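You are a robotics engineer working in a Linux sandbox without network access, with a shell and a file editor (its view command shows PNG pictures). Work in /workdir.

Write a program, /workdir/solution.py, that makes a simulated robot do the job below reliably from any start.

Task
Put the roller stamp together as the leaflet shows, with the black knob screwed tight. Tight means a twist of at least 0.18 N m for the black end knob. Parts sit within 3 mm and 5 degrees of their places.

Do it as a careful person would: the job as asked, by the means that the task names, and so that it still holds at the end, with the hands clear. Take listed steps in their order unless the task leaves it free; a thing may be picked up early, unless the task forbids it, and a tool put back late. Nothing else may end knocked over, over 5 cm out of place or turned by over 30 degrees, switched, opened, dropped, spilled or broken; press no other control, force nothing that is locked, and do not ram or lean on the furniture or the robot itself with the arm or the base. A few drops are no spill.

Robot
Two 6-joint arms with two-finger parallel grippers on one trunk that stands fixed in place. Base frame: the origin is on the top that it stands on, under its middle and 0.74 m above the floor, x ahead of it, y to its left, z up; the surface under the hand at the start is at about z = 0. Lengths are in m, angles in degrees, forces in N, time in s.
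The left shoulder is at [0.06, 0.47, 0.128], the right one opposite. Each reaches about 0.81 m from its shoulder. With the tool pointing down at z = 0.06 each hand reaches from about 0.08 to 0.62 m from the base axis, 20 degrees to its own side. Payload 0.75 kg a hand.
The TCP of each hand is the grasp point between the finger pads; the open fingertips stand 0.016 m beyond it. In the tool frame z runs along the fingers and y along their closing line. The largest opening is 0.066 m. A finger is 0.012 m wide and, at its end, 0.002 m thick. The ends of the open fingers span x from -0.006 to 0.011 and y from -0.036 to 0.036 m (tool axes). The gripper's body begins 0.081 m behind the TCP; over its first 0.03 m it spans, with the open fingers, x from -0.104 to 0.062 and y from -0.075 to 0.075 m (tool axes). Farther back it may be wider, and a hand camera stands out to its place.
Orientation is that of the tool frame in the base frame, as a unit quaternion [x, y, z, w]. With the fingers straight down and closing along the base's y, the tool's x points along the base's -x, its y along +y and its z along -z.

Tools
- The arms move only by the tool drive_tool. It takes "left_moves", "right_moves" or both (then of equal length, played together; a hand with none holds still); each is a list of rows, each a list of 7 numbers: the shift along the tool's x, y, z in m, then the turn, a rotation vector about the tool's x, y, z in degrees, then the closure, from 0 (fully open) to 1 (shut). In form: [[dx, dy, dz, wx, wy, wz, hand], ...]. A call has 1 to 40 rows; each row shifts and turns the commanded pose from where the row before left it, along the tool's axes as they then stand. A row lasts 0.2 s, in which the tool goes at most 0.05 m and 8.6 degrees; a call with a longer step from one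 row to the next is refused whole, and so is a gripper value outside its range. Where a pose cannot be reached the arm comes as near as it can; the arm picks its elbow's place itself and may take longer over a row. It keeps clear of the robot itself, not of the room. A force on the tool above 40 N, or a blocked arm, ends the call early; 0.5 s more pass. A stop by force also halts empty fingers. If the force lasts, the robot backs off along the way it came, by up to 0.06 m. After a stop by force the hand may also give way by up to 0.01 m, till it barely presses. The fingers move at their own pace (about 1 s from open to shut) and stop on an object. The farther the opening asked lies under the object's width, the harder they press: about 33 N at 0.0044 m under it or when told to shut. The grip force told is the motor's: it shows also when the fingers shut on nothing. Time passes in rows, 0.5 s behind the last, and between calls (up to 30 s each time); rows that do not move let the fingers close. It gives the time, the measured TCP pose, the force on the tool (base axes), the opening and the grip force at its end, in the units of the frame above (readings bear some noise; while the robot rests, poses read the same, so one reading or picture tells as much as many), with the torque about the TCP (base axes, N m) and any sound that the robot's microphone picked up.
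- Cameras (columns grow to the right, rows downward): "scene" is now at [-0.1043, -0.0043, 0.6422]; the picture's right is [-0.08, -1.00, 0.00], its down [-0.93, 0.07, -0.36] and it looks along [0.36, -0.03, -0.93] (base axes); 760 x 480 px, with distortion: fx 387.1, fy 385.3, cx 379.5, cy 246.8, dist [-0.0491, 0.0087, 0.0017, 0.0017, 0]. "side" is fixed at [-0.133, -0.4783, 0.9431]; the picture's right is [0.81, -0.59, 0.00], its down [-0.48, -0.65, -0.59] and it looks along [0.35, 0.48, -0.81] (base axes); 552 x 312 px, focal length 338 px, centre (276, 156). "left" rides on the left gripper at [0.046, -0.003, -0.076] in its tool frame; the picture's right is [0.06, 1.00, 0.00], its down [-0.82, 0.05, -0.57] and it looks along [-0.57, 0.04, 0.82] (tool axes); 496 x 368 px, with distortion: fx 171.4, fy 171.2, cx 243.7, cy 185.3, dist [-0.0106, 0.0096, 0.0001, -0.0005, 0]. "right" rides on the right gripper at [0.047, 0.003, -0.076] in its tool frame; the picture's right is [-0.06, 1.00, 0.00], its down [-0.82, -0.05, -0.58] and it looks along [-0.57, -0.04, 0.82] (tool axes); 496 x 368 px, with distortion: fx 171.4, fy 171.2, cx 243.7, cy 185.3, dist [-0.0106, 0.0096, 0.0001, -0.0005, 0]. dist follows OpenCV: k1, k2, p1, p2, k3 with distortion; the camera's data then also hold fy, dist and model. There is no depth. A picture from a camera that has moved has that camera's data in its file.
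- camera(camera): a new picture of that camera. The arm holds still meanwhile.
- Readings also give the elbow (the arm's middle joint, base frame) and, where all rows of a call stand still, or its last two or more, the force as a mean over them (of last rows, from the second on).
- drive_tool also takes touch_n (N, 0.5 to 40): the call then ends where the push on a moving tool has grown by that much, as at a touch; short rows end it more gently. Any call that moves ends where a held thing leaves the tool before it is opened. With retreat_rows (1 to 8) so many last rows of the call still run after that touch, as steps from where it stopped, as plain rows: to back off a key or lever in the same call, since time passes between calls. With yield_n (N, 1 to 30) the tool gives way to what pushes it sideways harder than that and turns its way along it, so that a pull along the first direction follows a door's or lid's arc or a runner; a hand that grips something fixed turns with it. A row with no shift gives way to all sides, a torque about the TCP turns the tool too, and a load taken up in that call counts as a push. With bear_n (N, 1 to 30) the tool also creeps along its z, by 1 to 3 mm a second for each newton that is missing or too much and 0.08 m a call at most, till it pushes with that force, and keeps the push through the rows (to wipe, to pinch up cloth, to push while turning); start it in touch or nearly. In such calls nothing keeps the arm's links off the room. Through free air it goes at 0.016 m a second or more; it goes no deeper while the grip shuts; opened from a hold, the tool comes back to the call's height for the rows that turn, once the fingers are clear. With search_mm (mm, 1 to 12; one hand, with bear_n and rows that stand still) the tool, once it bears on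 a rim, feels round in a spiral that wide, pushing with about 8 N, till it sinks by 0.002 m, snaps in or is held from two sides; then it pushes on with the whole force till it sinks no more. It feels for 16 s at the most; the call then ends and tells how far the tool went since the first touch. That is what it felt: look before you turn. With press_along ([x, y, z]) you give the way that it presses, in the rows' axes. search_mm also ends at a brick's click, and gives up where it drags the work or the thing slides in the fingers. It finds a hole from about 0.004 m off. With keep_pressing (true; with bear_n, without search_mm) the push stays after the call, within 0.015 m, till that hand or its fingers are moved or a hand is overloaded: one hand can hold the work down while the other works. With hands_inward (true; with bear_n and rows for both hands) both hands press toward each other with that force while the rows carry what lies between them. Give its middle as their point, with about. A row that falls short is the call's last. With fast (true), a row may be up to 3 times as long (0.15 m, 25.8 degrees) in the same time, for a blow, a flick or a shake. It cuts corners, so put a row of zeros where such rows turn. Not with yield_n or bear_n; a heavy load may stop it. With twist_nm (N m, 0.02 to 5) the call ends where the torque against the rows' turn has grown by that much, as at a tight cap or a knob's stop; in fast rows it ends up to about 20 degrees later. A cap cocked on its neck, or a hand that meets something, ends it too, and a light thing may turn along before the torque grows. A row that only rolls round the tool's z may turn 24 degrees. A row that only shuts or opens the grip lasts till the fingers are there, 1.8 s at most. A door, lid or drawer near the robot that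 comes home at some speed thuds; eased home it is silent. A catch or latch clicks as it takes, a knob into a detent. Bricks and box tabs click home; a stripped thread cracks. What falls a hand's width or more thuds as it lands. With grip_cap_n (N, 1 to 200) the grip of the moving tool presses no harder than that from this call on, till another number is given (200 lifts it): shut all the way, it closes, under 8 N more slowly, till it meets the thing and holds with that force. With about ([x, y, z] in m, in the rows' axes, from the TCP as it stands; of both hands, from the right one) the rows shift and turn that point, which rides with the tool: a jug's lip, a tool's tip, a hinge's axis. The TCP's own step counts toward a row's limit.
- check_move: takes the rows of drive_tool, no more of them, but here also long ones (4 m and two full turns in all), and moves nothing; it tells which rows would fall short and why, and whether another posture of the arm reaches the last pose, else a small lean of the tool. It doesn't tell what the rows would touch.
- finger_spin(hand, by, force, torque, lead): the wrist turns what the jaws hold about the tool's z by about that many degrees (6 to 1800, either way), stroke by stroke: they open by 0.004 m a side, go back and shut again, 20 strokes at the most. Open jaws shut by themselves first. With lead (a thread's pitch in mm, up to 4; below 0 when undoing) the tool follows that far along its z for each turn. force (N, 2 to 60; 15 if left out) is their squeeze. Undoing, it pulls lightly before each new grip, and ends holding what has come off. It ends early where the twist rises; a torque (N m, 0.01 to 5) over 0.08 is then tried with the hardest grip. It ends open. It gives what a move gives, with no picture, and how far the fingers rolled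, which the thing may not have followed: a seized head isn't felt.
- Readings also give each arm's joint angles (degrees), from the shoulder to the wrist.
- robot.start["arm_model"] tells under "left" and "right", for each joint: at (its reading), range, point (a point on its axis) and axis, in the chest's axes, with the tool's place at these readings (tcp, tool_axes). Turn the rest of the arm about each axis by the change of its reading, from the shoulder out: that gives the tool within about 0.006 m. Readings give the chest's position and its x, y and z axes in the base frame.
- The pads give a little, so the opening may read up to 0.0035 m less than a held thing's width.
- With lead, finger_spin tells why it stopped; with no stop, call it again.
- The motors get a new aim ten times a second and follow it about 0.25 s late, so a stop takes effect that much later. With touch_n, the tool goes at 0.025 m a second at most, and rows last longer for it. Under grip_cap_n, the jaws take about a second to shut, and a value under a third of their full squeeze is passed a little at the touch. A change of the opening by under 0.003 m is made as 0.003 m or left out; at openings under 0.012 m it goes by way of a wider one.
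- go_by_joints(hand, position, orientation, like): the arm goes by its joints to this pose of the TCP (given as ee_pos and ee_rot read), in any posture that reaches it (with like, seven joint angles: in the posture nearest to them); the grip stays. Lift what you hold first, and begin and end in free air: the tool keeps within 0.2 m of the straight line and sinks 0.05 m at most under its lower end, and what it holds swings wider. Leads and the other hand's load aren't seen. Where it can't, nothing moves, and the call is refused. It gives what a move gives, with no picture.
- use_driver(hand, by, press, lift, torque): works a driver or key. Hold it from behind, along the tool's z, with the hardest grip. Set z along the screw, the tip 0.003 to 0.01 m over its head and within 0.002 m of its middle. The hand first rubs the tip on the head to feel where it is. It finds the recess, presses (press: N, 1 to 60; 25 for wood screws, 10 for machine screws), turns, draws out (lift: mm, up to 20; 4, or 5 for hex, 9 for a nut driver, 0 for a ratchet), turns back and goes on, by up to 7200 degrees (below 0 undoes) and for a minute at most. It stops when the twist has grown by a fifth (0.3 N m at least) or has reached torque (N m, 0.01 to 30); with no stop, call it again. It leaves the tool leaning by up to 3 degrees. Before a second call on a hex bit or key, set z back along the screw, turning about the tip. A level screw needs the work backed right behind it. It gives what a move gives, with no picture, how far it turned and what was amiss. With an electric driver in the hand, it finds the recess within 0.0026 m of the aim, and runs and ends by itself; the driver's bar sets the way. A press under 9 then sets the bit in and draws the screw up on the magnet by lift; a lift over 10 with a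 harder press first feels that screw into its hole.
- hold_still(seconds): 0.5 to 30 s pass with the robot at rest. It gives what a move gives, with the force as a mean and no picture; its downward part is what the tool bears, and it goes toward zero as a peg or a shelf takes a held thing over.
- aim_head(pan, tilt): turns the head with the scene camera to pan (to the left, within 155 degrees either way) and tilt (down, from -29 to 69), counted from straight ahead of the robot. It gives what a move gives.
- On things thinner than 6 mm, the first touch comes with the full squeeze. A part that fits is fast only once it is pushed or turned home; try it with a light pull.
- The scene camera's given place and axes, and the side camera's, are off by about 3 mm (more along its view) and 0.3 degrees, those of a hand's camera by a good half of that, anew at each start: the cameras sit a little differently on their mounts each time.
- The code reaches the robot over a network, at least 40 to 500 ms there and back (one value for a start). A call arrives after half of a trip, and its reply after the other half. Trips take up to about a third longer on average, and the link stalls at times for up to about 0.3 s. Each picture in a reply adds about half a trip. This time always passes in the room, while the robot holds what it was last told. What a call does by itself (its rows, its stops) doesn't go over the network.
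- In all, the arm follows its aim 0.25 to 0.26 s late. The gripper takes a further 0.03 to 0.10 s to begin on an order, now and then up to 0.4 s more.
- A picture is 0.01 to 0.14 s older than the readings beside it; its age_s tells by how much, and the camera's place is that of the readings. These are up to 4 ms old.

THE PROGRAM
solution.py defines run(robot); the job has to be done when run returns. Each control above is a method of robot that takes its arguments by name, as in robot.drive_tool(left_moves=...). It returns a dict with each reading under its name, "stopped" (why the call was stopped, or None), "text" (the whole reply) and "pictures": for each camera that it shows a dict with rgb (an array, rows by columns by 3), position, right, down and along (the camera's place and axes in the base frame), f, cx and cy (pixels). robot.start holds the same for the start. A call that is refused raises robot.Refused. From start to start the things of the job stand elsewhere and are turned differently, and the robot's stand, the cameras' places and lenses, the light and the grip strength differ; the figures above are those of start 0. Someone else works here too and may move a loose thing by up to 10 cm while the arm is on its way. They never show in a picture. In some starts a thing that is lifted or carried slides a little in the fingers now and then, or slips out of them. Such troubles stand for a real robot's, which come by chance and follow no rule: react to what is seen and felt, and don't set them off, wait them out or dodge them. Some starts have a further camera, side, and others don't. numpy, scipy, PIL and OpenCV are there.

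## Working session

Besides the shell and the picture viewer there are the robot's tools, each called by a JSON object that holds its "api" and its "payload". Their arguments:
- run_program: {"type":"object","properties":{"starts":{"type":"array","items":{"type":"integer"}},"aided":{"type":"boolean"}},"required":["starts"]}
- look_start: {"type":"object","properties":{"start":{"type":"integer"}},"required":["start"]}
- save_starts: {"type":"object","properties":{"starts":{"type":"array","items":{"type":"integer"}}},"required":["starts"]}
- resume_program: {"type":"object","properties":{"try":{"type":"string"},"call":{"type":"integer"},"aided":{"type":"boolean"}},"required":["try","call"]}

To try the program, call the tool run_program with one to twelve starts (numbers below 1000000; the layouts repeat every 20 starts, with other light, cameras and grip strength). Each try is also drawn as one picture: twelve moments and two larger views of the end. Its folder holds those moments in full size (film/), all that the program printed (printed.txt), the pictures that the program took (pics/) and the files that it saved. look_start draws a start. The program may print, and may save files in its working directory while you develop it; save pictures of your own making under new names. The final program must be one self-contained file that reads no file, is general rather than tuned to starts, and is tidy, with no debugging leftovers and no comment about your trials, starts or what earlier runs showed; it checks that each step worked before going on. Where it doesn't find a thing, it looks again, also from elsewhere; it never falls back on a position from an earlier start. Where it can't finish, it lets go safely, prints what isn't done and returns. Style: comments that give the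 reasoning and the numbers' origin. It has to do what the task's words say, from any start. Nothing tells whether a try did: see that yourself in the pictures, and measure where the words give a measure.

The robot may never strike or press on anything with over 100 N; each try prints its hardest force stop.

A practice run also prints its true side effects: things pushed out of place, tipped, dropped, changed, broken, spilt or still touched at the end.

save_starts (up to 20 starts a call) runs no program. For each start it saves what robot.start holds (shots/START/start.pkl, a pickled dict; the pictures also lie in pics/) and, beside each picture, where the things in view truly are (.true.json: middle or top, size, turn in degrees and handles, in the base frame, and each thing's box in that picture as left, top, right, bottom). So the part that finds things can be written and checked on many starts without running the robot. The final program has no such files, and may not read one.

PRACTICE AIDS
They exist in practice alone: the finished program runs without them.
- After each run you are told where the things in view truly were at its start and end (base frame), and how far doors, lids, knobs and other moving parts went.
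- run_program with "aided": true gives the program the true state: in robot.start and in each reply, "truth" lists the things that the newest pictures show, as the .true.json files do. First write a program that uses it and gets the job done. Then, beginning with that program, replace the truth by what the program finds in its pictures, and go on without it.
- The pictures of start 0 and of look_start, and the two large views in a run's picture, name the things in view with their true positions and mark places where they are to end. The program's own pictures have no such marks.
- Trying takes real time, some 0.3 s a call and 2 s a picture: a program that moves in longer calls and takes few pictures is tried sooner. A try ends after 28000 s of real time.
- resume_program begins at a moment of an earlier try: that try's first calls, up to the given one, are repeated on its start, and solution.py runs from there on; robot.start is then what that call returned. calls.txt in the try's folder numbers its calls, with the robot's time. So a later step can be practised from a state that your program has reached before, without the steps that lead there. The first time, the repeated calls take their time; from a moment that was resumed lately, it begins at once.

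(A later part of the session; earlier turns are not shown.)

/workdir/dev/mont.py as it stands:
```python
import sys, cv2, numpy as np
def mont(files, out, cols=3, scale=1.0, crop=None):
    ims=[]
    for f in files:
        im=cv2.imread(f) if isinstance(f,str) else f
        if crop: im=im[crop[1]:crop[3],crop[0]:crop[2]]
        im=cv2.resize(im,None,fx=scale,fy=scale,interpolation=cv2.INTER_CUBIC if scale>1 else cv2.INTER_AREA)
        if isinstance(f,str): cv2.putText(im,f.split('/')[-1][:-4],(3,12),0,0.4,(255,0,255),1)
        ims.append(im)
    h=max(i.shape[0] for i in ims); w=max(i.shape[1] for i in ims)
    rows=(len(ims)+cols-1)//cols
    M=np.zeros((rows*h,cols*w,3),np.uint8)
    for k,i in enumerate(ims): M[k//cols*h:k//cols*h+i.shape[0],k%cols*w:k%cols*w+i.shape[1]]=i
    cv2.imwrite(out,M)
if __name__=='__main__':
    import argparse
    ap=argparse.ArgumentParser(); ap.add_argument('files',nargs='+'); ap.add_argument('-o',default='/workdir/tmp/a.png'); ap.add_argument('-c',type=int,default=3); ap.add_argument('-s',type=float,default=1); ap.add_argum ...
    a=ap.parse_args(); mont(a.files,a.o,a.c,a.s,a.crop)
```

```bash
cd /workdir; cat > dev/kin.py <<'EOF'
import numpy as np
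from scipy.spatial.transform import Rotation as Rot
REAL=[0,1,3,4,5,6]
class Kin:
    def __init__(s,start,side):
        m=start['arm_model'][side]
        C=np.array(start['chest axes']).T; c=np.array(start['chest position'])
        s.q0=np.radians(np.array(m['at'])[REAL])
        s.pt=np.array(m['point'])[REAL]@C.T+c
        s.ax=np.array(m['axis'])[REAL]@C.T
        s.ax/=np.linalg.norm(s.ax,axis=1)[:,None]
        s.p0=C@np.array(m['tcp'])+c
        s.R0=Rot.from_matrix(C@np.array(m['tool_axes']).T).as_matrix()
    def fk(s,q):
        R=np.eye(3);t=np.zeros(3);A=[];P=[]
        for a,p,d in zip(s.ax,s.pt,q-s.q0):
            A.append(R@a);P.append(R@p+t)
            Q=Rot.from_rotvec(a*d).as_matrix()
            t=t+R@(p-Q@p);R=R@Q
        p=R@s.p0+t;A=np.array(A);P=np.array(P)
        return p,R@s.R0,np.vstack([np.cross(A,p-P).T,A.T])
    def ik(s,p,R,q):
        q=q.copy()
        for i in range(20):
            pp,RR,J=s.fk(q)
            e=np.r_[p-pp,Rot.from_matrix(R@RR.T).as_rotvec()]
            q+=np.linalg.solve(J,e)
            if np.abs(e).max()<1e-7:break
        return q
EOF
python3 -c "
import pickle,sys,numpy as np
sys.path.insert(0,'dev')
from kin import *
np.set_printoptions(precision=2, suppress=True, linewidth=160)
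log,moves,st=pickle.load(open('runs/004_start13/log.pkl','rb'))
prev=None
for i,(side,p,R,r) in enumerate(moves[:94]):
    K=Kin(st,side)
    q=np.radians(np.array(r[side+'_joint angles'])[REAL])
    pm=np.array(r[side+'_ee_pos']);Rm=Rot.from_quat(r[side+'_ee_rot']).as_matrix()
    pp,RR,J=K.fk(q)
    qm=K.ik(pm,Rm,q); qc=K.ik(p,R,q)
    tau=J.T@np.r_[r[side+'_ft_force'],r[side+'_torque']]
    if i<8 or 18<i<60 or 78<i<86: print(i,side[0],(pp-pm)*1000,'lag',np.degrees(qc-qm),'dq',None if prev is None else np.degrees(qm-prev).round(1),'tau',tau)
    prev=qm
"
```

```text
0 r [0.18 0.15 0.2 ] lag [ 0.14  0.32 -1.12  0.53  0.18 -0.36] dq None tau [0.13 0.27 2.17 0.07 1.41 0.06]
1 r [-0.51  0.2  -0.34] lag [ 0.31  0.08 -0.89  0.71 -0.03  0.27] dq [  5.4  21.6 -14.7  -0.2  -6.6  49.9] tau [-0.22  0.71  2.82 -0.08  1.9  -0.06]
2 r [0.15 0.16 0.14] lag [ 0.1  -0.12 -0.62  0.63 -0.01  0.21] dq [  2.1   2.2 -14.7   0.1  12.5   2. ] tau [-0.02  0.41  2.64  0.02  2.01 -0.08]
3 r [ 0.34  0.06 -0.07] lag [-0.23 -0.38  0.76  0.62 -0.76 -0.72] dq [ -0.5   0.4   9.8  -0.  -10.5 -39.9] tau [-0.32 -1.29 -1.04 -0.11 -0.12  0.1 ]
4 r [ 0.11 -0.19  0.22] lag [ 0.1  -0.2  -0.51  0.65 -0.09  0.5 ] dq [  1.    0.9 -11.8  -0.   11.3   0.1] tau [-0.04  0.72  2.84 -0.03  2.01 -0.13]
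5 r [-0.28 -0.31 -0.53] lag [ 0.21 -0.69  0.8   0.83 -0.75 -0.73] dq [  0.2  -0.1  10.9  -0.2 -11.  -38.5] tau [-0.19 -0.91 -1.26 -0.12 -0.51  0.05]
6 r [-0.15  0.14 -0.21] lag [ 0.08 -0.17 -0.67  0.91  0.13 -0.3 ] dq [  0.6   0.4 -11.3  -0.1  11.    0. ] tau [-0.38  0.95  3.   -0.02  2.06  0.11]
7 r [-0.38  0.37  0.23] lag [ 0.22 -1.53  0.39  0.95 -0.37 -0.65] dq [  0.9  -0.8  13.7  -0.1 -12.1 -38.6] tau [-0.24 -0.07 -2.83 -0.01 -2.14  0.09]
19 r [-0.07 -0.15 -0.77] lag [-0.25 -1.64  0.33  0.95 -0.29  0.56] dq [ -7.6 -10.5  15.5  12.5 -20.9  42.2] tau [ 0.36 -0.5  -3.3   0.01 -2.56 -0.08]
20 r [-0.47  0.26  0.37] lag [-0.37 -1.1   0.29  0.96 -0.22  0.1 ] dq [-0.2 -0.   1.1 -0.  -1.6  0.1] tau [ 0.51 -0.85 -2.4   0.15 -1.57  0.03]
21 r [-0.35  0.31  0.17] lag [-0.28 -0.94  0.07  0.89 -0.24 -0.22] dq [-0.4  0.  -0.1  0.1  0.2 -0. ] tau [ 0.25  0.32  0.04  0.11 -0.17  0.09]
22 r [-0.07  0.17 -0.02] lag [-0.35 -0.66 -0.37  0.9  -0.08 -0.28] dq [-0.3 -0.1  0.1 -0.  -0.  -0.3] tau [-0.02  0.63  1.41 -0.01  0.82  0.11]
23 r [-0.07  0.17 -0.12] lag [-0.02 -0.86 -0.01  0.9  -0.24  0.05] dq [-0. -0. -0.  0.  0. -0.] tau [-0.35 -0.28 -0.83 -0.22 -0.5  -0.01]
24 r [ 0.03 -0.03 -0.12] lag [ 0.29 -1.09  0.39  0.9  -0.4   0.36] dq [ 0.   0.  -0.1  0.   0.   0. ] tau [-0.28 -0.43 -1.57 -0.23 -1.1  -0.11]
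25 r [-0.77  0.25 -0.46] lag [ 0.31 -1.32  0.53  0.91 -0.48  0.37] dq [ 0.3  0.   0.2 -0.  -0.   0.3] tau [-0.2  -0.2  -2.36 -0.18 -1.85 -0.05]
26 r [-0.33 -0.05  0.28] lag [ 0.31 -1.47  0.51  0.84 -0.41  0.54] dq [ 0.3 -0.   0.3  0.1 -0.2  0.2] tau [ 0.07 -0.85 -3.09 -0.15 -2.14 -0.12]
27 r [-0.17  0.21  0.26] lag [ 0.37 -1.59  0.51  0.76 -0.38  0.61] dq [ 0.3 -0.1  0.3  0.1 -0.1  0.3] tau [-0.2  -0.41 -2.98 -0.22 -2.29 -0.11]
28 r [-0.57  0.17 -0.37] lag [ 0.31 -1.8   0.69  0.86 -0.59  0.37] dq [ 0.4  0.   0.1 -0.1  0.1  0.6] tau [-0.72 -0.06 -2.58 -0.44 -2.09 -0.1 ]
29 r [-0.45  0.22  0.4 ] lag [-0.03 -1.49  0.19  0.84 -0.24  0.03] dq [ 0.  -0.1  0.2  0.  -0.2  0. ] tau [ 0.13  0.47 -1.54  0.03 -1.53  0.02]
30 r [-0.45  0.22  0.3 ] lag [-0.36 -1.3  -0.11  0.84 -0.13 -0.3 ] dq [-0. -0. -0.  0.  0. -0.] tau [ 0.28  0.44 -0.84  0.13 -0.94  0.09]
31 r [0.29 0.07 0.32] lag [-0.36 -1.08 -0.38  0.78 -0.16 -0.28] dq [-0.3 -0.  -0.1  0.1  0.2 -0.4] tau [-0.02  1.73  1.72  0.01  0.52  0.1 ]
32 r [0.03 0.27 0.21] lag [-0.22 -0.44 -0.54  0.79 -0.07 -0.14] dq [-0.  -0.  -0.9 -0.   0.3 -0. ] tau [0.2  0.92 2.44 0.08 1.59 0.07]
33 r [-0.03  0.25  0.45] lag [-0.11 -0.23 -0.36  0.77 -0.3  -0.02] dq [-0.   0.4 -1.3  0.   0.7 -0. ] tau [0.37 0.85 3.26 0.16 2.32 0.04]
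34 r [ 0.23  0.16 -0.25] lag [-0.04 -0.18 -0.49  0.77 -0.22  0.06] dq [ 0.   0.6 -1.   0.   0.4  0. ] tau [-0.11  1.2   3.05 -0.06  1.96 -0.01]
35 r [0.11 0.35 0.02] lag [-0.11 -0.83  0.47  0.75 -0.36 -0.01] dq [-0.   0.   0.1  0.  -0.3 -0. ] tau [ 0.04 -1.11 -1.87 -0.05 -1.    0.06]
36 r [-0.06  0.23 -0.02] lag [-0.23 -1.47  0.44  0.83 -0.35 -0.15] dq [ 0.  -0.   1.1 -0.1 -0.5  0. ] tau [ 0.02 -0.43 -2.66  0.02 -2.01  0.07]
37 r [-0.31  0.45  0.26] lag [-0.31 -1.77  0.47  0.87 -0.4  -0.25] dq [-0.  -0.3  1.  -0.  -0.4 -0. ] tau [ 0.14 -0.29 -3.32  0.07 -2.61  0.1 ]
38 r [-0.5   0.29 -0.12] lag [-0.4  -1.74  0.51  0.87 -0.46 -0.34] dq [-0.  -0.6  1.  -0.  -0.4 -0. ] tau [ 0.43 -0.5  -3.23  0.17 -2.41  0.07]
39 r [-0.48  0.14 -0.17] lag [-0.31 -1.68  0.49  0.88 -0.5  -0.26] dq [-0.2 -0.7  1.  -0.  -0.4 -0.2] tau [ 0.49  0.06 -2.74  0.2  -2.26  0.11]
40 r [-0.05 -0.06  0.01] lag [-0.27 -1.59  0.4   0.86 -0.34 -0.22] dq [-0.2 -0.7  1.1  0.  -0.6 -0.1] tau [ 0.27 -0.19 -2.91  0.09 -2.26  0.09]
41 r [-0.15  0.11 -0.18] lag [-0.15 -0.99 -0.56  0.88 -0.14 -0.11] dq [-0.   0.  -0.1 -0.   0.2 -0. ] tau [-0.03  0.87  0.82 -0.01  0.21  0.03]
42 r [ 0.03 -0.02 -0.47] lag [-0.04 -0.42 -0.25  0.8  -0.37  0.03] dq [-0.   0.  -1.3  0.1  0.6 -0. ] tau [0.43 0.84 2.39 0.16 1.51 0.02]
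43 r [-0.17 -0.06  0.14] lag [ 0.09 -0.18 -0.48  0.78 -0.22  0.17] dq [-0.   0.4 -0.8  0.   0.3 -0. ] tau [0.02 0.57 2.63 0.02 1.86 0.01]
44 r [-0.12  0.24 -0.04] lag [ 0.1  -0.31 -0.38  0.78 -0.2   0.18] dq [-0.   0.  -0.5  0.   0.5 -0. ] tau [-0.23  0.91  2.94 -0.11  1.96 -0.03]
45 r [0.25 0.11 0.33] lag [ 0.07 -0.46 -0.47  0.72 -0.2   0.17] dq [ 0.   0.1 -0.3  0.1  0.5  0. ] tau [-0.17  1.34  2.87 -0.06  1.7  -0.03]
46 r [0.1  0.27 0.43] lag [ 0.09 -0.53 -0.35  0.72 -0.25  0.2 ] dq [-0.  -0.  -0.5  0.   0.6 -0. ] tau [-0.11  1.27  2.6  -0.05  1.5   0.  ]
47 r [0.21 0.2  0.41] lag [ 0.07 -0.44  0.07  0.75 -0.36  0.17] dq [ 0.  -0.   0.  -0.  -0.4  0. ] tau [-0.17 -0.47 -0.04 -0.16  0.25 -0.07]
48 r [0.22 0.27 0.4 ] lag [ 0.03 -0.32  0.46  0.85 -0.36  0.11] dq [ 0.  -0.   0.  -0.1 -0.5  0.1] tau [ 0.43 -1.44 -1.23  0.13 -0.27 -0.05]
49 r [0.12 0.17 0.25] lag [ 0.04 -0.34  0.53  0.86 -0.41  0.11] dq [-0.   0.1  0.3 -0.  -0.5 -0. ] tau [-0.46 -1.53 -0.85 -0.24  0.09 -0.08]
50 r [-0.01 -0.16  0.57] lag [ 0.04 -0.25  0.39  0.86 -0.37  0.11] dq [-0.   0.   0.5 -0.  -0.6  0. ] tau [-0.   -1.17 -0.81 -0.08 -0.04 -0.05]
51 r [ 0.32  0.29 -0.31] lag [ 0.05 -0.21  0.54  0.77 -0.48  0.13] dq [-0.   0.1  0.2  0.1 -0.4 -0. ] tau [ 0.06 -1.05 -0.54 -0.03  0.1   0.01]
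52 r [ 0.15 -0.14 -0.3 ] lag [ 0.06 -0.19  0.49  0.77 -0.45  0.13] dq [-0.   0.1  0.4 -0.  -0.5  0. ] tau [ 0.   -1.66 -1.3  -0.05 -0.22 -0.03]
53 r [0.14 0.03 0.31] lag [ 0.04 -0.36  0.07  0.83 -0.35  0.1 ] dq [ 0.   0.1  0.  -0.1  0.4  0. ] tau [ 0.2   0.3   2.03  0.05  1.51 -0.03]
54 r [ 0.33 -0.    0.23] lag [ 0.03 -0.47 -0.3   0.8  -0.27  0.1 ] dq [ 0.   0.  -0.   0.   0.4  0. ] tau [ 0.24  0.75  2.05  0.06  1.29 -0.01]
55 r [0.31 0.2  0.59] lag [ 0.06 -0.59 -0.44  0.75 -0.26  0.14] dq [-0.   0.  -0.3  0.1  0.5 -0. ] tau [ 0.4   1.5   2.61  0.13  1.39 -0.04]
56 r [-0.11  0.14 -0.14] lag [-0.41 -1.06  0.51  0.89 -0.21  0.04] dq [ -9.  -28.5  31.7  -0.1  -3.8  15.6] tau [ 0.34  0.1  -2.    0.12 -1.42 -0.1 ]
57 r [-0.1   0.    0.17] lag [-0.48 -0.42  0.51  0.55  0.03 -0.69] dq [-28.  -20.5  32.9   0.3 -13.3 -27.3] tau [ 0.07 -0.25 -2.01  0.1  -1.07  0.07]
58 r [-0.16  0.04 -0.15] lag [-0.2   0.41  0.39  0.51 -0.08 -0.49] dq [ -0.3   5.3   5.8   0.  -11.7  -0.2] tau [ 0.21 -0.59 -0.9   0.26 -0.16  0.09]
59 r [0.1  0.05 0.43] lag [ 0.3   0.47 -0.62  0.45  0.18  0.06] dq [ 0.8  5.7 -6.3  0.1  1.3  0.7] tau [ 0.    0.41  1.52 -0.11  0.69 -0.08]
79 l [-0.43  0.25 -0.27] lag [ 0.09 -0.05 -1.31  1.04  0.37  0.43] dq [  8.9  40.1 -45.6  -0.4   5.5  53.5] tau [ 0.24  1.79  3.96  0.03  2.95 -0.08]
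80 l [ 0.05  0.13 -0.25] lag [ 0.14 -1.44 -1.48  0.99  0.59  0.25] dq [ 0.3 -4.  -1.6  0.1  6.9  0.5] tau [-0.09  2.16  1.13 -0.11 -0.19 -0.09]
81 l [ 0.18  0.15 -0.12] lag [ 0.29 -0.2  -0.83  0.96 -0.25 -0.5 ] dq [  0.4   7.8  -5.4   0.   -3.4 -38.7] tau [-0.55  1.73  3.72 -0.19  3.12  0.1 ]
82 l [-0.28  0.05  0.44] lag [ 0.04 -1.98  0.39  0.9  -0.16 -0.2 ] dq [ 0.1 -5.5  0.5  0.1  5.4 -0.4] tau [-0.3  -0.66 -2.99 -0.08 -2.89  0.06]
83 l [ 0.24  0.15 -0.11] lag [ 0.19  0.07 -1.2   0.97  0.32 -0.45] dq [  1.4   6.4  -2.4  -0.1  -5.  -38.2] tau [-0.34  0.33  1.09 -0.13  1.07  0.06]
84 l [-0.13  0.07  0.31] lag [-0.68 -1.17 -0.98  1.01  0.77 -0.45] dq [ 0.1 -6.7  2.9 -0.   4.5 -0.8] tau [ 0.12 -1.24 -3.91  0.   -3.54  0.1 ]
85 l [ 0.36 -0.01 -0.03] lag [ 0.08  0.   -0.61  1.15  0.04 -0.54] dq [  1.3   4.7   0.4  -0.2  -5.9 -37.8] tau [ 0.15 -0.97  0.23  0.08  0.87  0.08]
```

```bash
cd /workdir; cat > dev/fitplay.py <<'EOF'
import pickle,sys,numpy as np
sys.path.insert(0,'dev')
from kin import *
from scipy.optimize import least_squares
np.set_printoptions(precision=2, suppress=True, linewidth=160)
log,moves,st=pickle.load(open('runs/004_start13/log.pkl','rb'))
for side,mv in (('right',moves[:78]),('left',moves[78:93])):
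    K=Kin(st,side)
    p0=np.array(st[side+'_ee_pos']);R0=Rot.from_quat(st[side+'_ee_rot']).as_matrix()
    QM=[]
    for s,p,R,r in mv:
        q=np.radians(np.array(r[side+'_joint angles'])[REAL])
        QM.append(q)
    QM=np.array(QM)
    def lag(x):
        D=Rot.from_rotvec(x[3:6],degrees=True).as_matrix()
        return np.degrees([K.ik(p0+x[:3]/1000+D@(p-p0),D@R,q)-q for (s,p,R,r),q in zip(mv,QM)])
    dq=np.degrees(np.diff(np.vstack([K.q0,QM]),axis=0))
    mvg=np.abs(dq)>0.25
    def res(x):
        return ((lag(x)-np.sign(dq)*x[6:12])*mvg).ravel()
    f=least_squares(res,np.zeros(12),loss='soft_l1',f_scale=0.1,diff_step=1e-2,x_scale=1)
    print(side,st[side+'_ee_rot'],f.x)
    L=lag(f.x)
    for i in range(len(mv)): print(i,'lag',L[i],'dq',dq[i].round(1))
EOF
python3 dev/fitplay.py
```

```text
right [-0.001, 1.0, -0.002, -0.007] [ 0.4   0.57  1.85 -0.61 -0.18 -0.05  0.24  0.45  0.47 -0.25  0.12  0.46]
0 lag [ 0.23  0.72 -1.29  0.17  0.47 -0.21] dq [ 53.6  16.3  -5.5  -0.6 -11.1   9.3]
1 lag [ 0.27  0.42 -0.98  0.24  0.18  0.46] dq [  5.4  21.6 -14.7   0.   -6.6  49.8]
2 lag [ 0.14  0.34 -0.78  0.26  0.27  0.25] dq [  2.1   2.1 -14.7   0.   12.4   2.1]
3 lag [-0.24 -0.01  0.68  0.33 -0.52 -0.55] dq [ -0.5   0.4   9.8  -0.1 -10.5 -40. ]
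4 lag [ 0.13  0.32 -0.75  0.35  0.18  0.53] dq [  1.    0.8 -11.7   0.   11.3   0.2]
5 lag [ 0.2  -0.38  0.75  0.41 -0.71 -0.72] dq [  0.2   0.1  10.8  -0.1 -10.8 -38.4]
6 lag [ 0.09  0.14 -0.66  0.53  0.18 -0.2 ] dq [  0.6   0.4 -11.4  -0.1  11.   -0.1]
7 lag [ 0.18 -1.13  0.35  0.5  -0.16 -0.53] dq [  0.9  -0.9  13.8   0.  -12.3 -38.6]
8 lag [-0.21  0.35 -0.84  0.6   0.25 -0.4 ] dq [  0.1   0.  -12.5  -0.1  11.8  -0.5]
9 lag [ 0.17 -1.08  0.18  0.39  0.04 -0.53] dq [  0.6  -2.5  16.5   0.2 -13.4 -38.8]
10 lag [-0.5   0.27 -0.47  0.49 -0.07 -0.49] dq [  0.    1.2 -14.7  -0.1  12.9  -0.8]
11 lag [-0.32 -1.07  0.63  0.85 -0.54  0.17] dq [ -9.9  -9.9  26.6  18.1 -26.2  22.9]
12 lag [ 0.41 -0.74  0.49  0.05 -0.43  0.65] dq [  4.  -12.2  19.2  -8.2 -26.2  45.1]
13 lag [ 0.21  0.43 -0.68  0.34  0.    0.47] dq [ 13.5   2.6  -3.4 -36.5   9.5  74.4]
14 lag [ 0.27  0.43 -0.92  0.59  0.36  0.44] dq [  5.2  13.1 -17.9  -4.7  25.6  39.8]
15 lag [-0.02  0.32 -0.43  0.62  0.12  0.04] dq [-28.1  14.5 -23.9  48.1  18.9 -38.5]
16 lag [ 0.04 -0.07  0.18  0.27 -0.17 -0.55] dq [  6.5  15.1 -26.6  -7.7  19.  -30.1]
17 lag [ 0.11 -1.02  1.65  0.29 -0.91 -0.22] dq [  8.1   6.5 -11.8 -11.5   7.4 -34.8]
18 lag [ 0.17 -1.94  1.24  0.4  -0.83 -0.41] dq [  7.7 -10.6  21.8 -10.2 -14.3 -32.4]
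19 lag [-0.26 -1.34  0.29  0.54 -0.18  0.6 ] dq [ -7.6 -10.4  15.6  12.6 -21.   42.2]
20 lag [-0.39 -0.73  0.36  0.43 -0.16  0.18] dq [-0.2 -0.1  1.   0.1 -1.6  0.1]
21 lag [-0.32 -0.53  0.02  0.43 -0.02 -0.05] dq [-0.4  0.   0.   0.   0.  -0.1]
22 lag [-0.34 -0.33 -0.33  0.43  0.02 -0.17] dq [-0.3  0.   0.   0.   0.1 -0.2]
23 lag [-0.02 -0.53  0.02  0.43 -0.12  0.25] dq [ 0.   0.   0.   0.   0.  -0.1]
24 lag [ 0.31 -0.73  0.36  0.43 -0.26  0.48] dq [0.  0.  0.  0.  0.  0.1]
25 lag [ 0.24 -0.92  0.39  0.44 -0.19  0.51] dq [ 0.4  0.   0.3  0.  -0.2  0.3]
26 lag [ 0.27 -1.01  0.41  0.44 -0.22  0.54] dq [ 0.3 -0.1  0.3  0.  -0.1  0.3]
27 lag [ 0.3  -1.2   0.52  0.44 -0.25  0.57] dq [ 0.3  0.   0.2  0.  -0.1  0.3]
28 lag [ 0.23 -1.38  0.53  0.45 -0.27  0.5 ] dq [ 0.4  0.   0.3  0.  -0.1  0.4]
29 lag [-0.1  -1.1   0.22  0.44 -0.15  0.17] dq [ 0.  -0.1  0.   0.   0.   0. ]
30 lag [-0.43 -0.91 -0.09  0.44 -0.02 -0.16] dq [0. 0. 0. 0. 0. 0.]
31 lag [-0.36 -0.72 -0.31  0.44 -0.09 -0.19] dq [-0.4  0.  -0.1  0.   0.2 -0.3]
32 lag [-0.26 -0.09 -0.47  0.44  0.04 -0.09] dq [ 0.   0.  -0.9  0.   0.3  0. ]
33 lag [-0.16  0.25 -0.46  0.44 -0.02  0.  ] dq [ 0.   0.3 -1.1  0.   0.5  0. ]
34 lag [-0.06  0.19 -0.56  0.44  0.03  0.1 ] dq [ 0.   0.7 -1.   0.   0.4  0. ]
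35 lag [-0.16 -0.45  0.44  0.44 -0.12  0.  ] dq [ 0.   0.   0.1  0.  -0.3  0. ]
36 lag [-0.26 -1.09  0.43  0.44 -0.16 -0.09] dq [ 0.   0.   1.1  0.  -0.4  0. ]
37 lag [-0.36 -1.32  0.39  0.44 -0.09 -0.09] dq [ 0.  -0.4  1.1  0.  -0.5 -0.1]
38 lag [-0.46 -1.35  0.43  0.43 -0.21 -0.19] dq [ 0.  -0.6  1.   0.  -0.3  0. ]
39 lag [-0.37 -1.26  0.35  0.43 -0.22 -0.09] dq [-0.2 -0.7  1.1  0.  -0.4 -0.2]
40 lag [-0.27 -1.27  0.46  0.43 -0.32 -0.09] dq [-0.2 -0.6  0.9  0.  -0.3 -0.1]
41 lag [-0.17 -0.66 -0.55  0.43 -0.02  0.01] dq [0.  0.  0.  0.  0.1 0. ]
42 lag [-0.06 -0.05 -0.37  0.43 -0.11  0.11] dq [ 0.   0.  -1.2  0.   0.5  0. ]
43 lag [ 0.04  0.28 -0.61  0.44  0.01  0.21] dq [ 0.   0.3 -0.8  0.   0.3  0. ]
44 lag [ 0.04  0.07 -0.42  0.44  0.02  0.21] dq [ 0.   0.1 -0.6  0.   0.5  0. ]
45 lag [ 0.04 -0.02 -0.54  0.44  0.03  0.21] dq [ 0.   0.  -0.3  0.   0.5  0. ]
46 lag [ 0.04 -0.11 -0.37  0.44 -0.05  0.21] dq [ 0.   0.  -0.6  0.   0.6  0. ]
47 lag [ 0.04 -0.02  0.06  0.44 -0.17  0.21] dq [ 0.   0.   0.   0.  -0.4  0. ]
48 lag [ 0.04  0.07  0.48  0.44 -0.18  0.21] dq [ 0.   0.   0.   0.  -0.5  0. ]
49 lag [ 0.04  0.08  0.49  0.44 -0.19  0.21] dq [ 0.   0.1  0.4  0.  -0.5  0. ]
50 lag [ 0.03  0.18  0.39  0.44 -0.3   0.21] dq [ 0.   0.   0.5  0.  -0.4  0. ]
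51 lag [ 0.03  0.09  0.58  0.43 -0.3   0.21] dq [ 0.   0.2  0.2  0.  -0.5  0. ]
52 lag [ 0.03  0.21  0.36  0.43 -0.21  0.21] dq [ 0.   0.   0.6  0.  -0.6  0. ]
53 lag [ 0.03  0.09 -0.02  0.43 -0.1   0.21] dq [0.  0.  0.  0.  0.4 0. ]
54 lag [ 0.03 -0.02 -0.41  0.44  0.    0.21] dq [0.  0.  0.  0.  0.4 0. ]
55 lag [ 0.04 -0.12 -0.51  0.44  0.01  0.21] dq [ 0.   0.  -0.3  0.   0.5  0. ]
56 lag [-0.31 -0.71  0.34  0.36  0.07  0.3 ] dq [ -9.  -28.4  31.7   0.   -3.7  15.6]
57 lag [-0.35 -0.32  0.32 -0.09  0.25 -0.24] dq [-27.9 -20.5  32.9   0.2 -13.2 -27.2]
58 lag [-0.18  0.46  0.15 -0.28  0.34  0.11] dq [ -0.3   5.3   5.9   0.1 -11.9  -0.3]
59 lag [ 0.32  0.65 -0.83 -0.26  0.54  0.48] dq [ 0.8  5.6 -6.3  0.   1.3  0.9]
60 lag [ 0.38 -0.16  0.14 -0.16  0.23 -0.16] dq [  6.2  -2.4   2.5  -0.1   0.1 -48.1]
61 lag [-0.25 -0.12 -0.58 -0.09  0.25  0.46] dq [-6.8 -8.7 -1.2  0.  10.5 46.8]
62 lag [ 0.25  0.37 -0.43  0.07  0.    0.23] dq [  9.   17.4 -18.4  -0.1   0.7   9.7]
63 lag [ 0.16  0.5   0.52 -0.09 -0.38  0.27] dq [ 0.   4.8  3.9  0.1 -9.4  0. ]
64 lag [ 0.07  0.45 -0.62 -0.07  0.22  0.23] dq [ 0.1  5.1 -7.5  0.   3.   0. ]
65 lag [ 0.44 -0.62  0.3   0.02 -0.1  -0.28] dq [  4.5  -1.2   2.3  -0.1  -0.6 -49.6]
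66 lag [-0.15 -0.53  0.07 -0.13  0.    0.83] dq [-4.2 -7.8  0.8  0.2  7.  49. ]
67 lag [0.47 0.02 0.28 0.08 0.16 0.71] dq [ 12.8 -21.1  20.4  -0.1  -0.1  13.5]
68 lag [ 0.36  0.75  0.4   0.01 -0.29  0.63] dq [  0.    5.5   5.8   0.  -11.7   0.1]
69 lag [-0.24  0.89 -0.88 -0.01  0.24 -0.05] dq [-1.3  6.3 -5.4  0.  -0.3 -1.2]
70 lag [ 0.27 -0.06  0.18  0.42  0.09 -0.76] dq [  7.   -0.3   0.3  -0.4   0.1 -46.8]
71 lag [-0.03  0.22 -0.62  0.28  0.26  0.61] dq [ -5.2 -11.7   0.2   0.2  11.8  48. ]
72 lag [-0.21  0.64 -0.81 -0.33  0.08 -0.18] dq [-34.    8.9  -8.4   0.4  -0.9 -33.3]
73 lag [-0.23  0.73  0.32 -0.42 -0.32  0.08] dq [ -0.1   5.6   4.2   0.  -10.6  -0.2]
74 lag [ 0.32  0.57 -0.52 -0.4   0.1   0.6 ] dq [ 1.9  5.8 -6.1  0.   0.9  1.9]
75 lag [ 0.14 -0.3   0.33 -0.13  0.04 -0.55] dq [  5.   -3.    3.8  -0.3  -0.7 -49. ]
76 lag [-0.21 -0.16 -0.51 -0.53  0.08  1.02] dq [-6.8 -7.6 -2.2  0.5 10.4 46.1]
77 lag [ 0.25  0.15 -0.83 -0.63  0.36  1.  ] dq [ -4.  -17.9  -5.1   0.2  22.7  41.2]
left [-0.001, 1.0, 0.0, -0.009] [ 1.7  -1.59  4.91  1.42 -0.59 -0.17  0.32  0.75  0.44  0.2   0.23  0.35]
0 lag [ 0.55  0.87 -0.86 -0.44  0.16  0.45] dq [ 63.7   3.6   6.1  -0.7 -10.   18.6]
1 lag [ 0.19  0.8  -1.04  0.06  0.43  0.28] dq [  8.9  40.1 -45.4  -0.3   5.4  53.6]
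2 lag [ 0.41 -0.68 -1.07 -0.04  0.55  0.18] dq [ 0.2 -3.9 -1.8  0.1  7.1  0.4]
3 lag [ 0.46  0.42 -0.09 -0.05 -0.5  -0.6 ] dq [  0.4   7.8  -5.5   0.   -3.3 -38.7]
4 lag [ 0.25 -1.2   0.9  -0.06 -0.27 -0.3 ] dq [ 0.2 -5.6  0.6  0.   5.4 -0.4]
5 lag [ 0.34  0.69 -0.4   0.05  0.07 -0.53] dq [  1.3   6.5  -2.4  -0.1  -5.  -38.3]
6 lag [-0.45 -0.49 -0.27  0.03  0.51 -0.41] dq [ 0.1 -6.7  2.7  0.   4.6 -0.9]
7 lag [ 0.23  0.66  0.17  0.25 -0.15 -0.61] dq [  1.3   4.7   0.5  -0.2  -6.1 -37.7]
8 lag [-0.41 -1.45  0.63  0.21 -0.44 -0.36] dq [-0.7 -4.7  0.3  0.   6.3 -1.7]
9 lag [ 0.37  0.55  0.73  0.15 -0.53 -0.23] dq [  1.2   1.    6.    0.1  -9.  -38. ]
10 lag [-0.2  -1.03 -0.29  0.11 -0.15 -0.13] dq [-1.1 -3.3 -1.8  0.   7.3 -1.9]
11 lag [-0.32 -0.73  0.35  0.25 -0.26  0.21] dq [ -6.6  -7.7  22.5  16.4 -27.6  29. ]
12 lag [ 0.34 -0.53  0.33 -0.41 -0.35  0.51] dq [  3.9 -12.9  23.1 -10.6 -28.   45.6]
13 lag [ 0.25  0.82 -0.55 -0.17 -0.27  0.36] dq [ 10.6   3.3  -5.8 -30.6  11.8  65.3]
14 lag [ 0.2   0.87 -0.86  0.23  0.33  0.21] dq [  4.2  15.1 -24.2  -5.2  28.4  36.5]
```

```bash
cd /workdir; python3 -c "
import pickle,sys,cv2,numpy as np
sys.path.insert(0,'dev')
from mont import mont
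log,moves,st=pickle.load(open('runs/004_start13/log.pkl','rb'))
ims=[l[2]['rgb'][:,:,::-1].copy() for l in log if l[0]=='body' and l[1]=='right']
mont([ims[13],ims[14],ims[0],ims[12]],'tmp/a.png',2,4,(140,10,330,150))
print(ims[14][60:72,200])
print(ims[14][110:124,170])
"
```

```text
[[177 188 183]
 [176 186 183]
 [176 187 184]
 [175 183 183]
 [170 179 187]
 [149 160 187]
 [115 129 180]
 [ 89 107 179]
 [ 90 105 189]
 [ 88 104 191]
 [ 88 105 190]
 [ 88 105 188]]
[[ 66  87 179]
 [ 67  86 177]
 [ 67  85 166]
 [ 75  91 158]
 [ 95 110 156]
 [124 136 162]
 [148 160 170]
 [156 166 167]
 [158 169 166]
 [161 172 168]
 [163 176 171]
 [164 176 171]
 [162 174 169]
 [165 175 172]]
```

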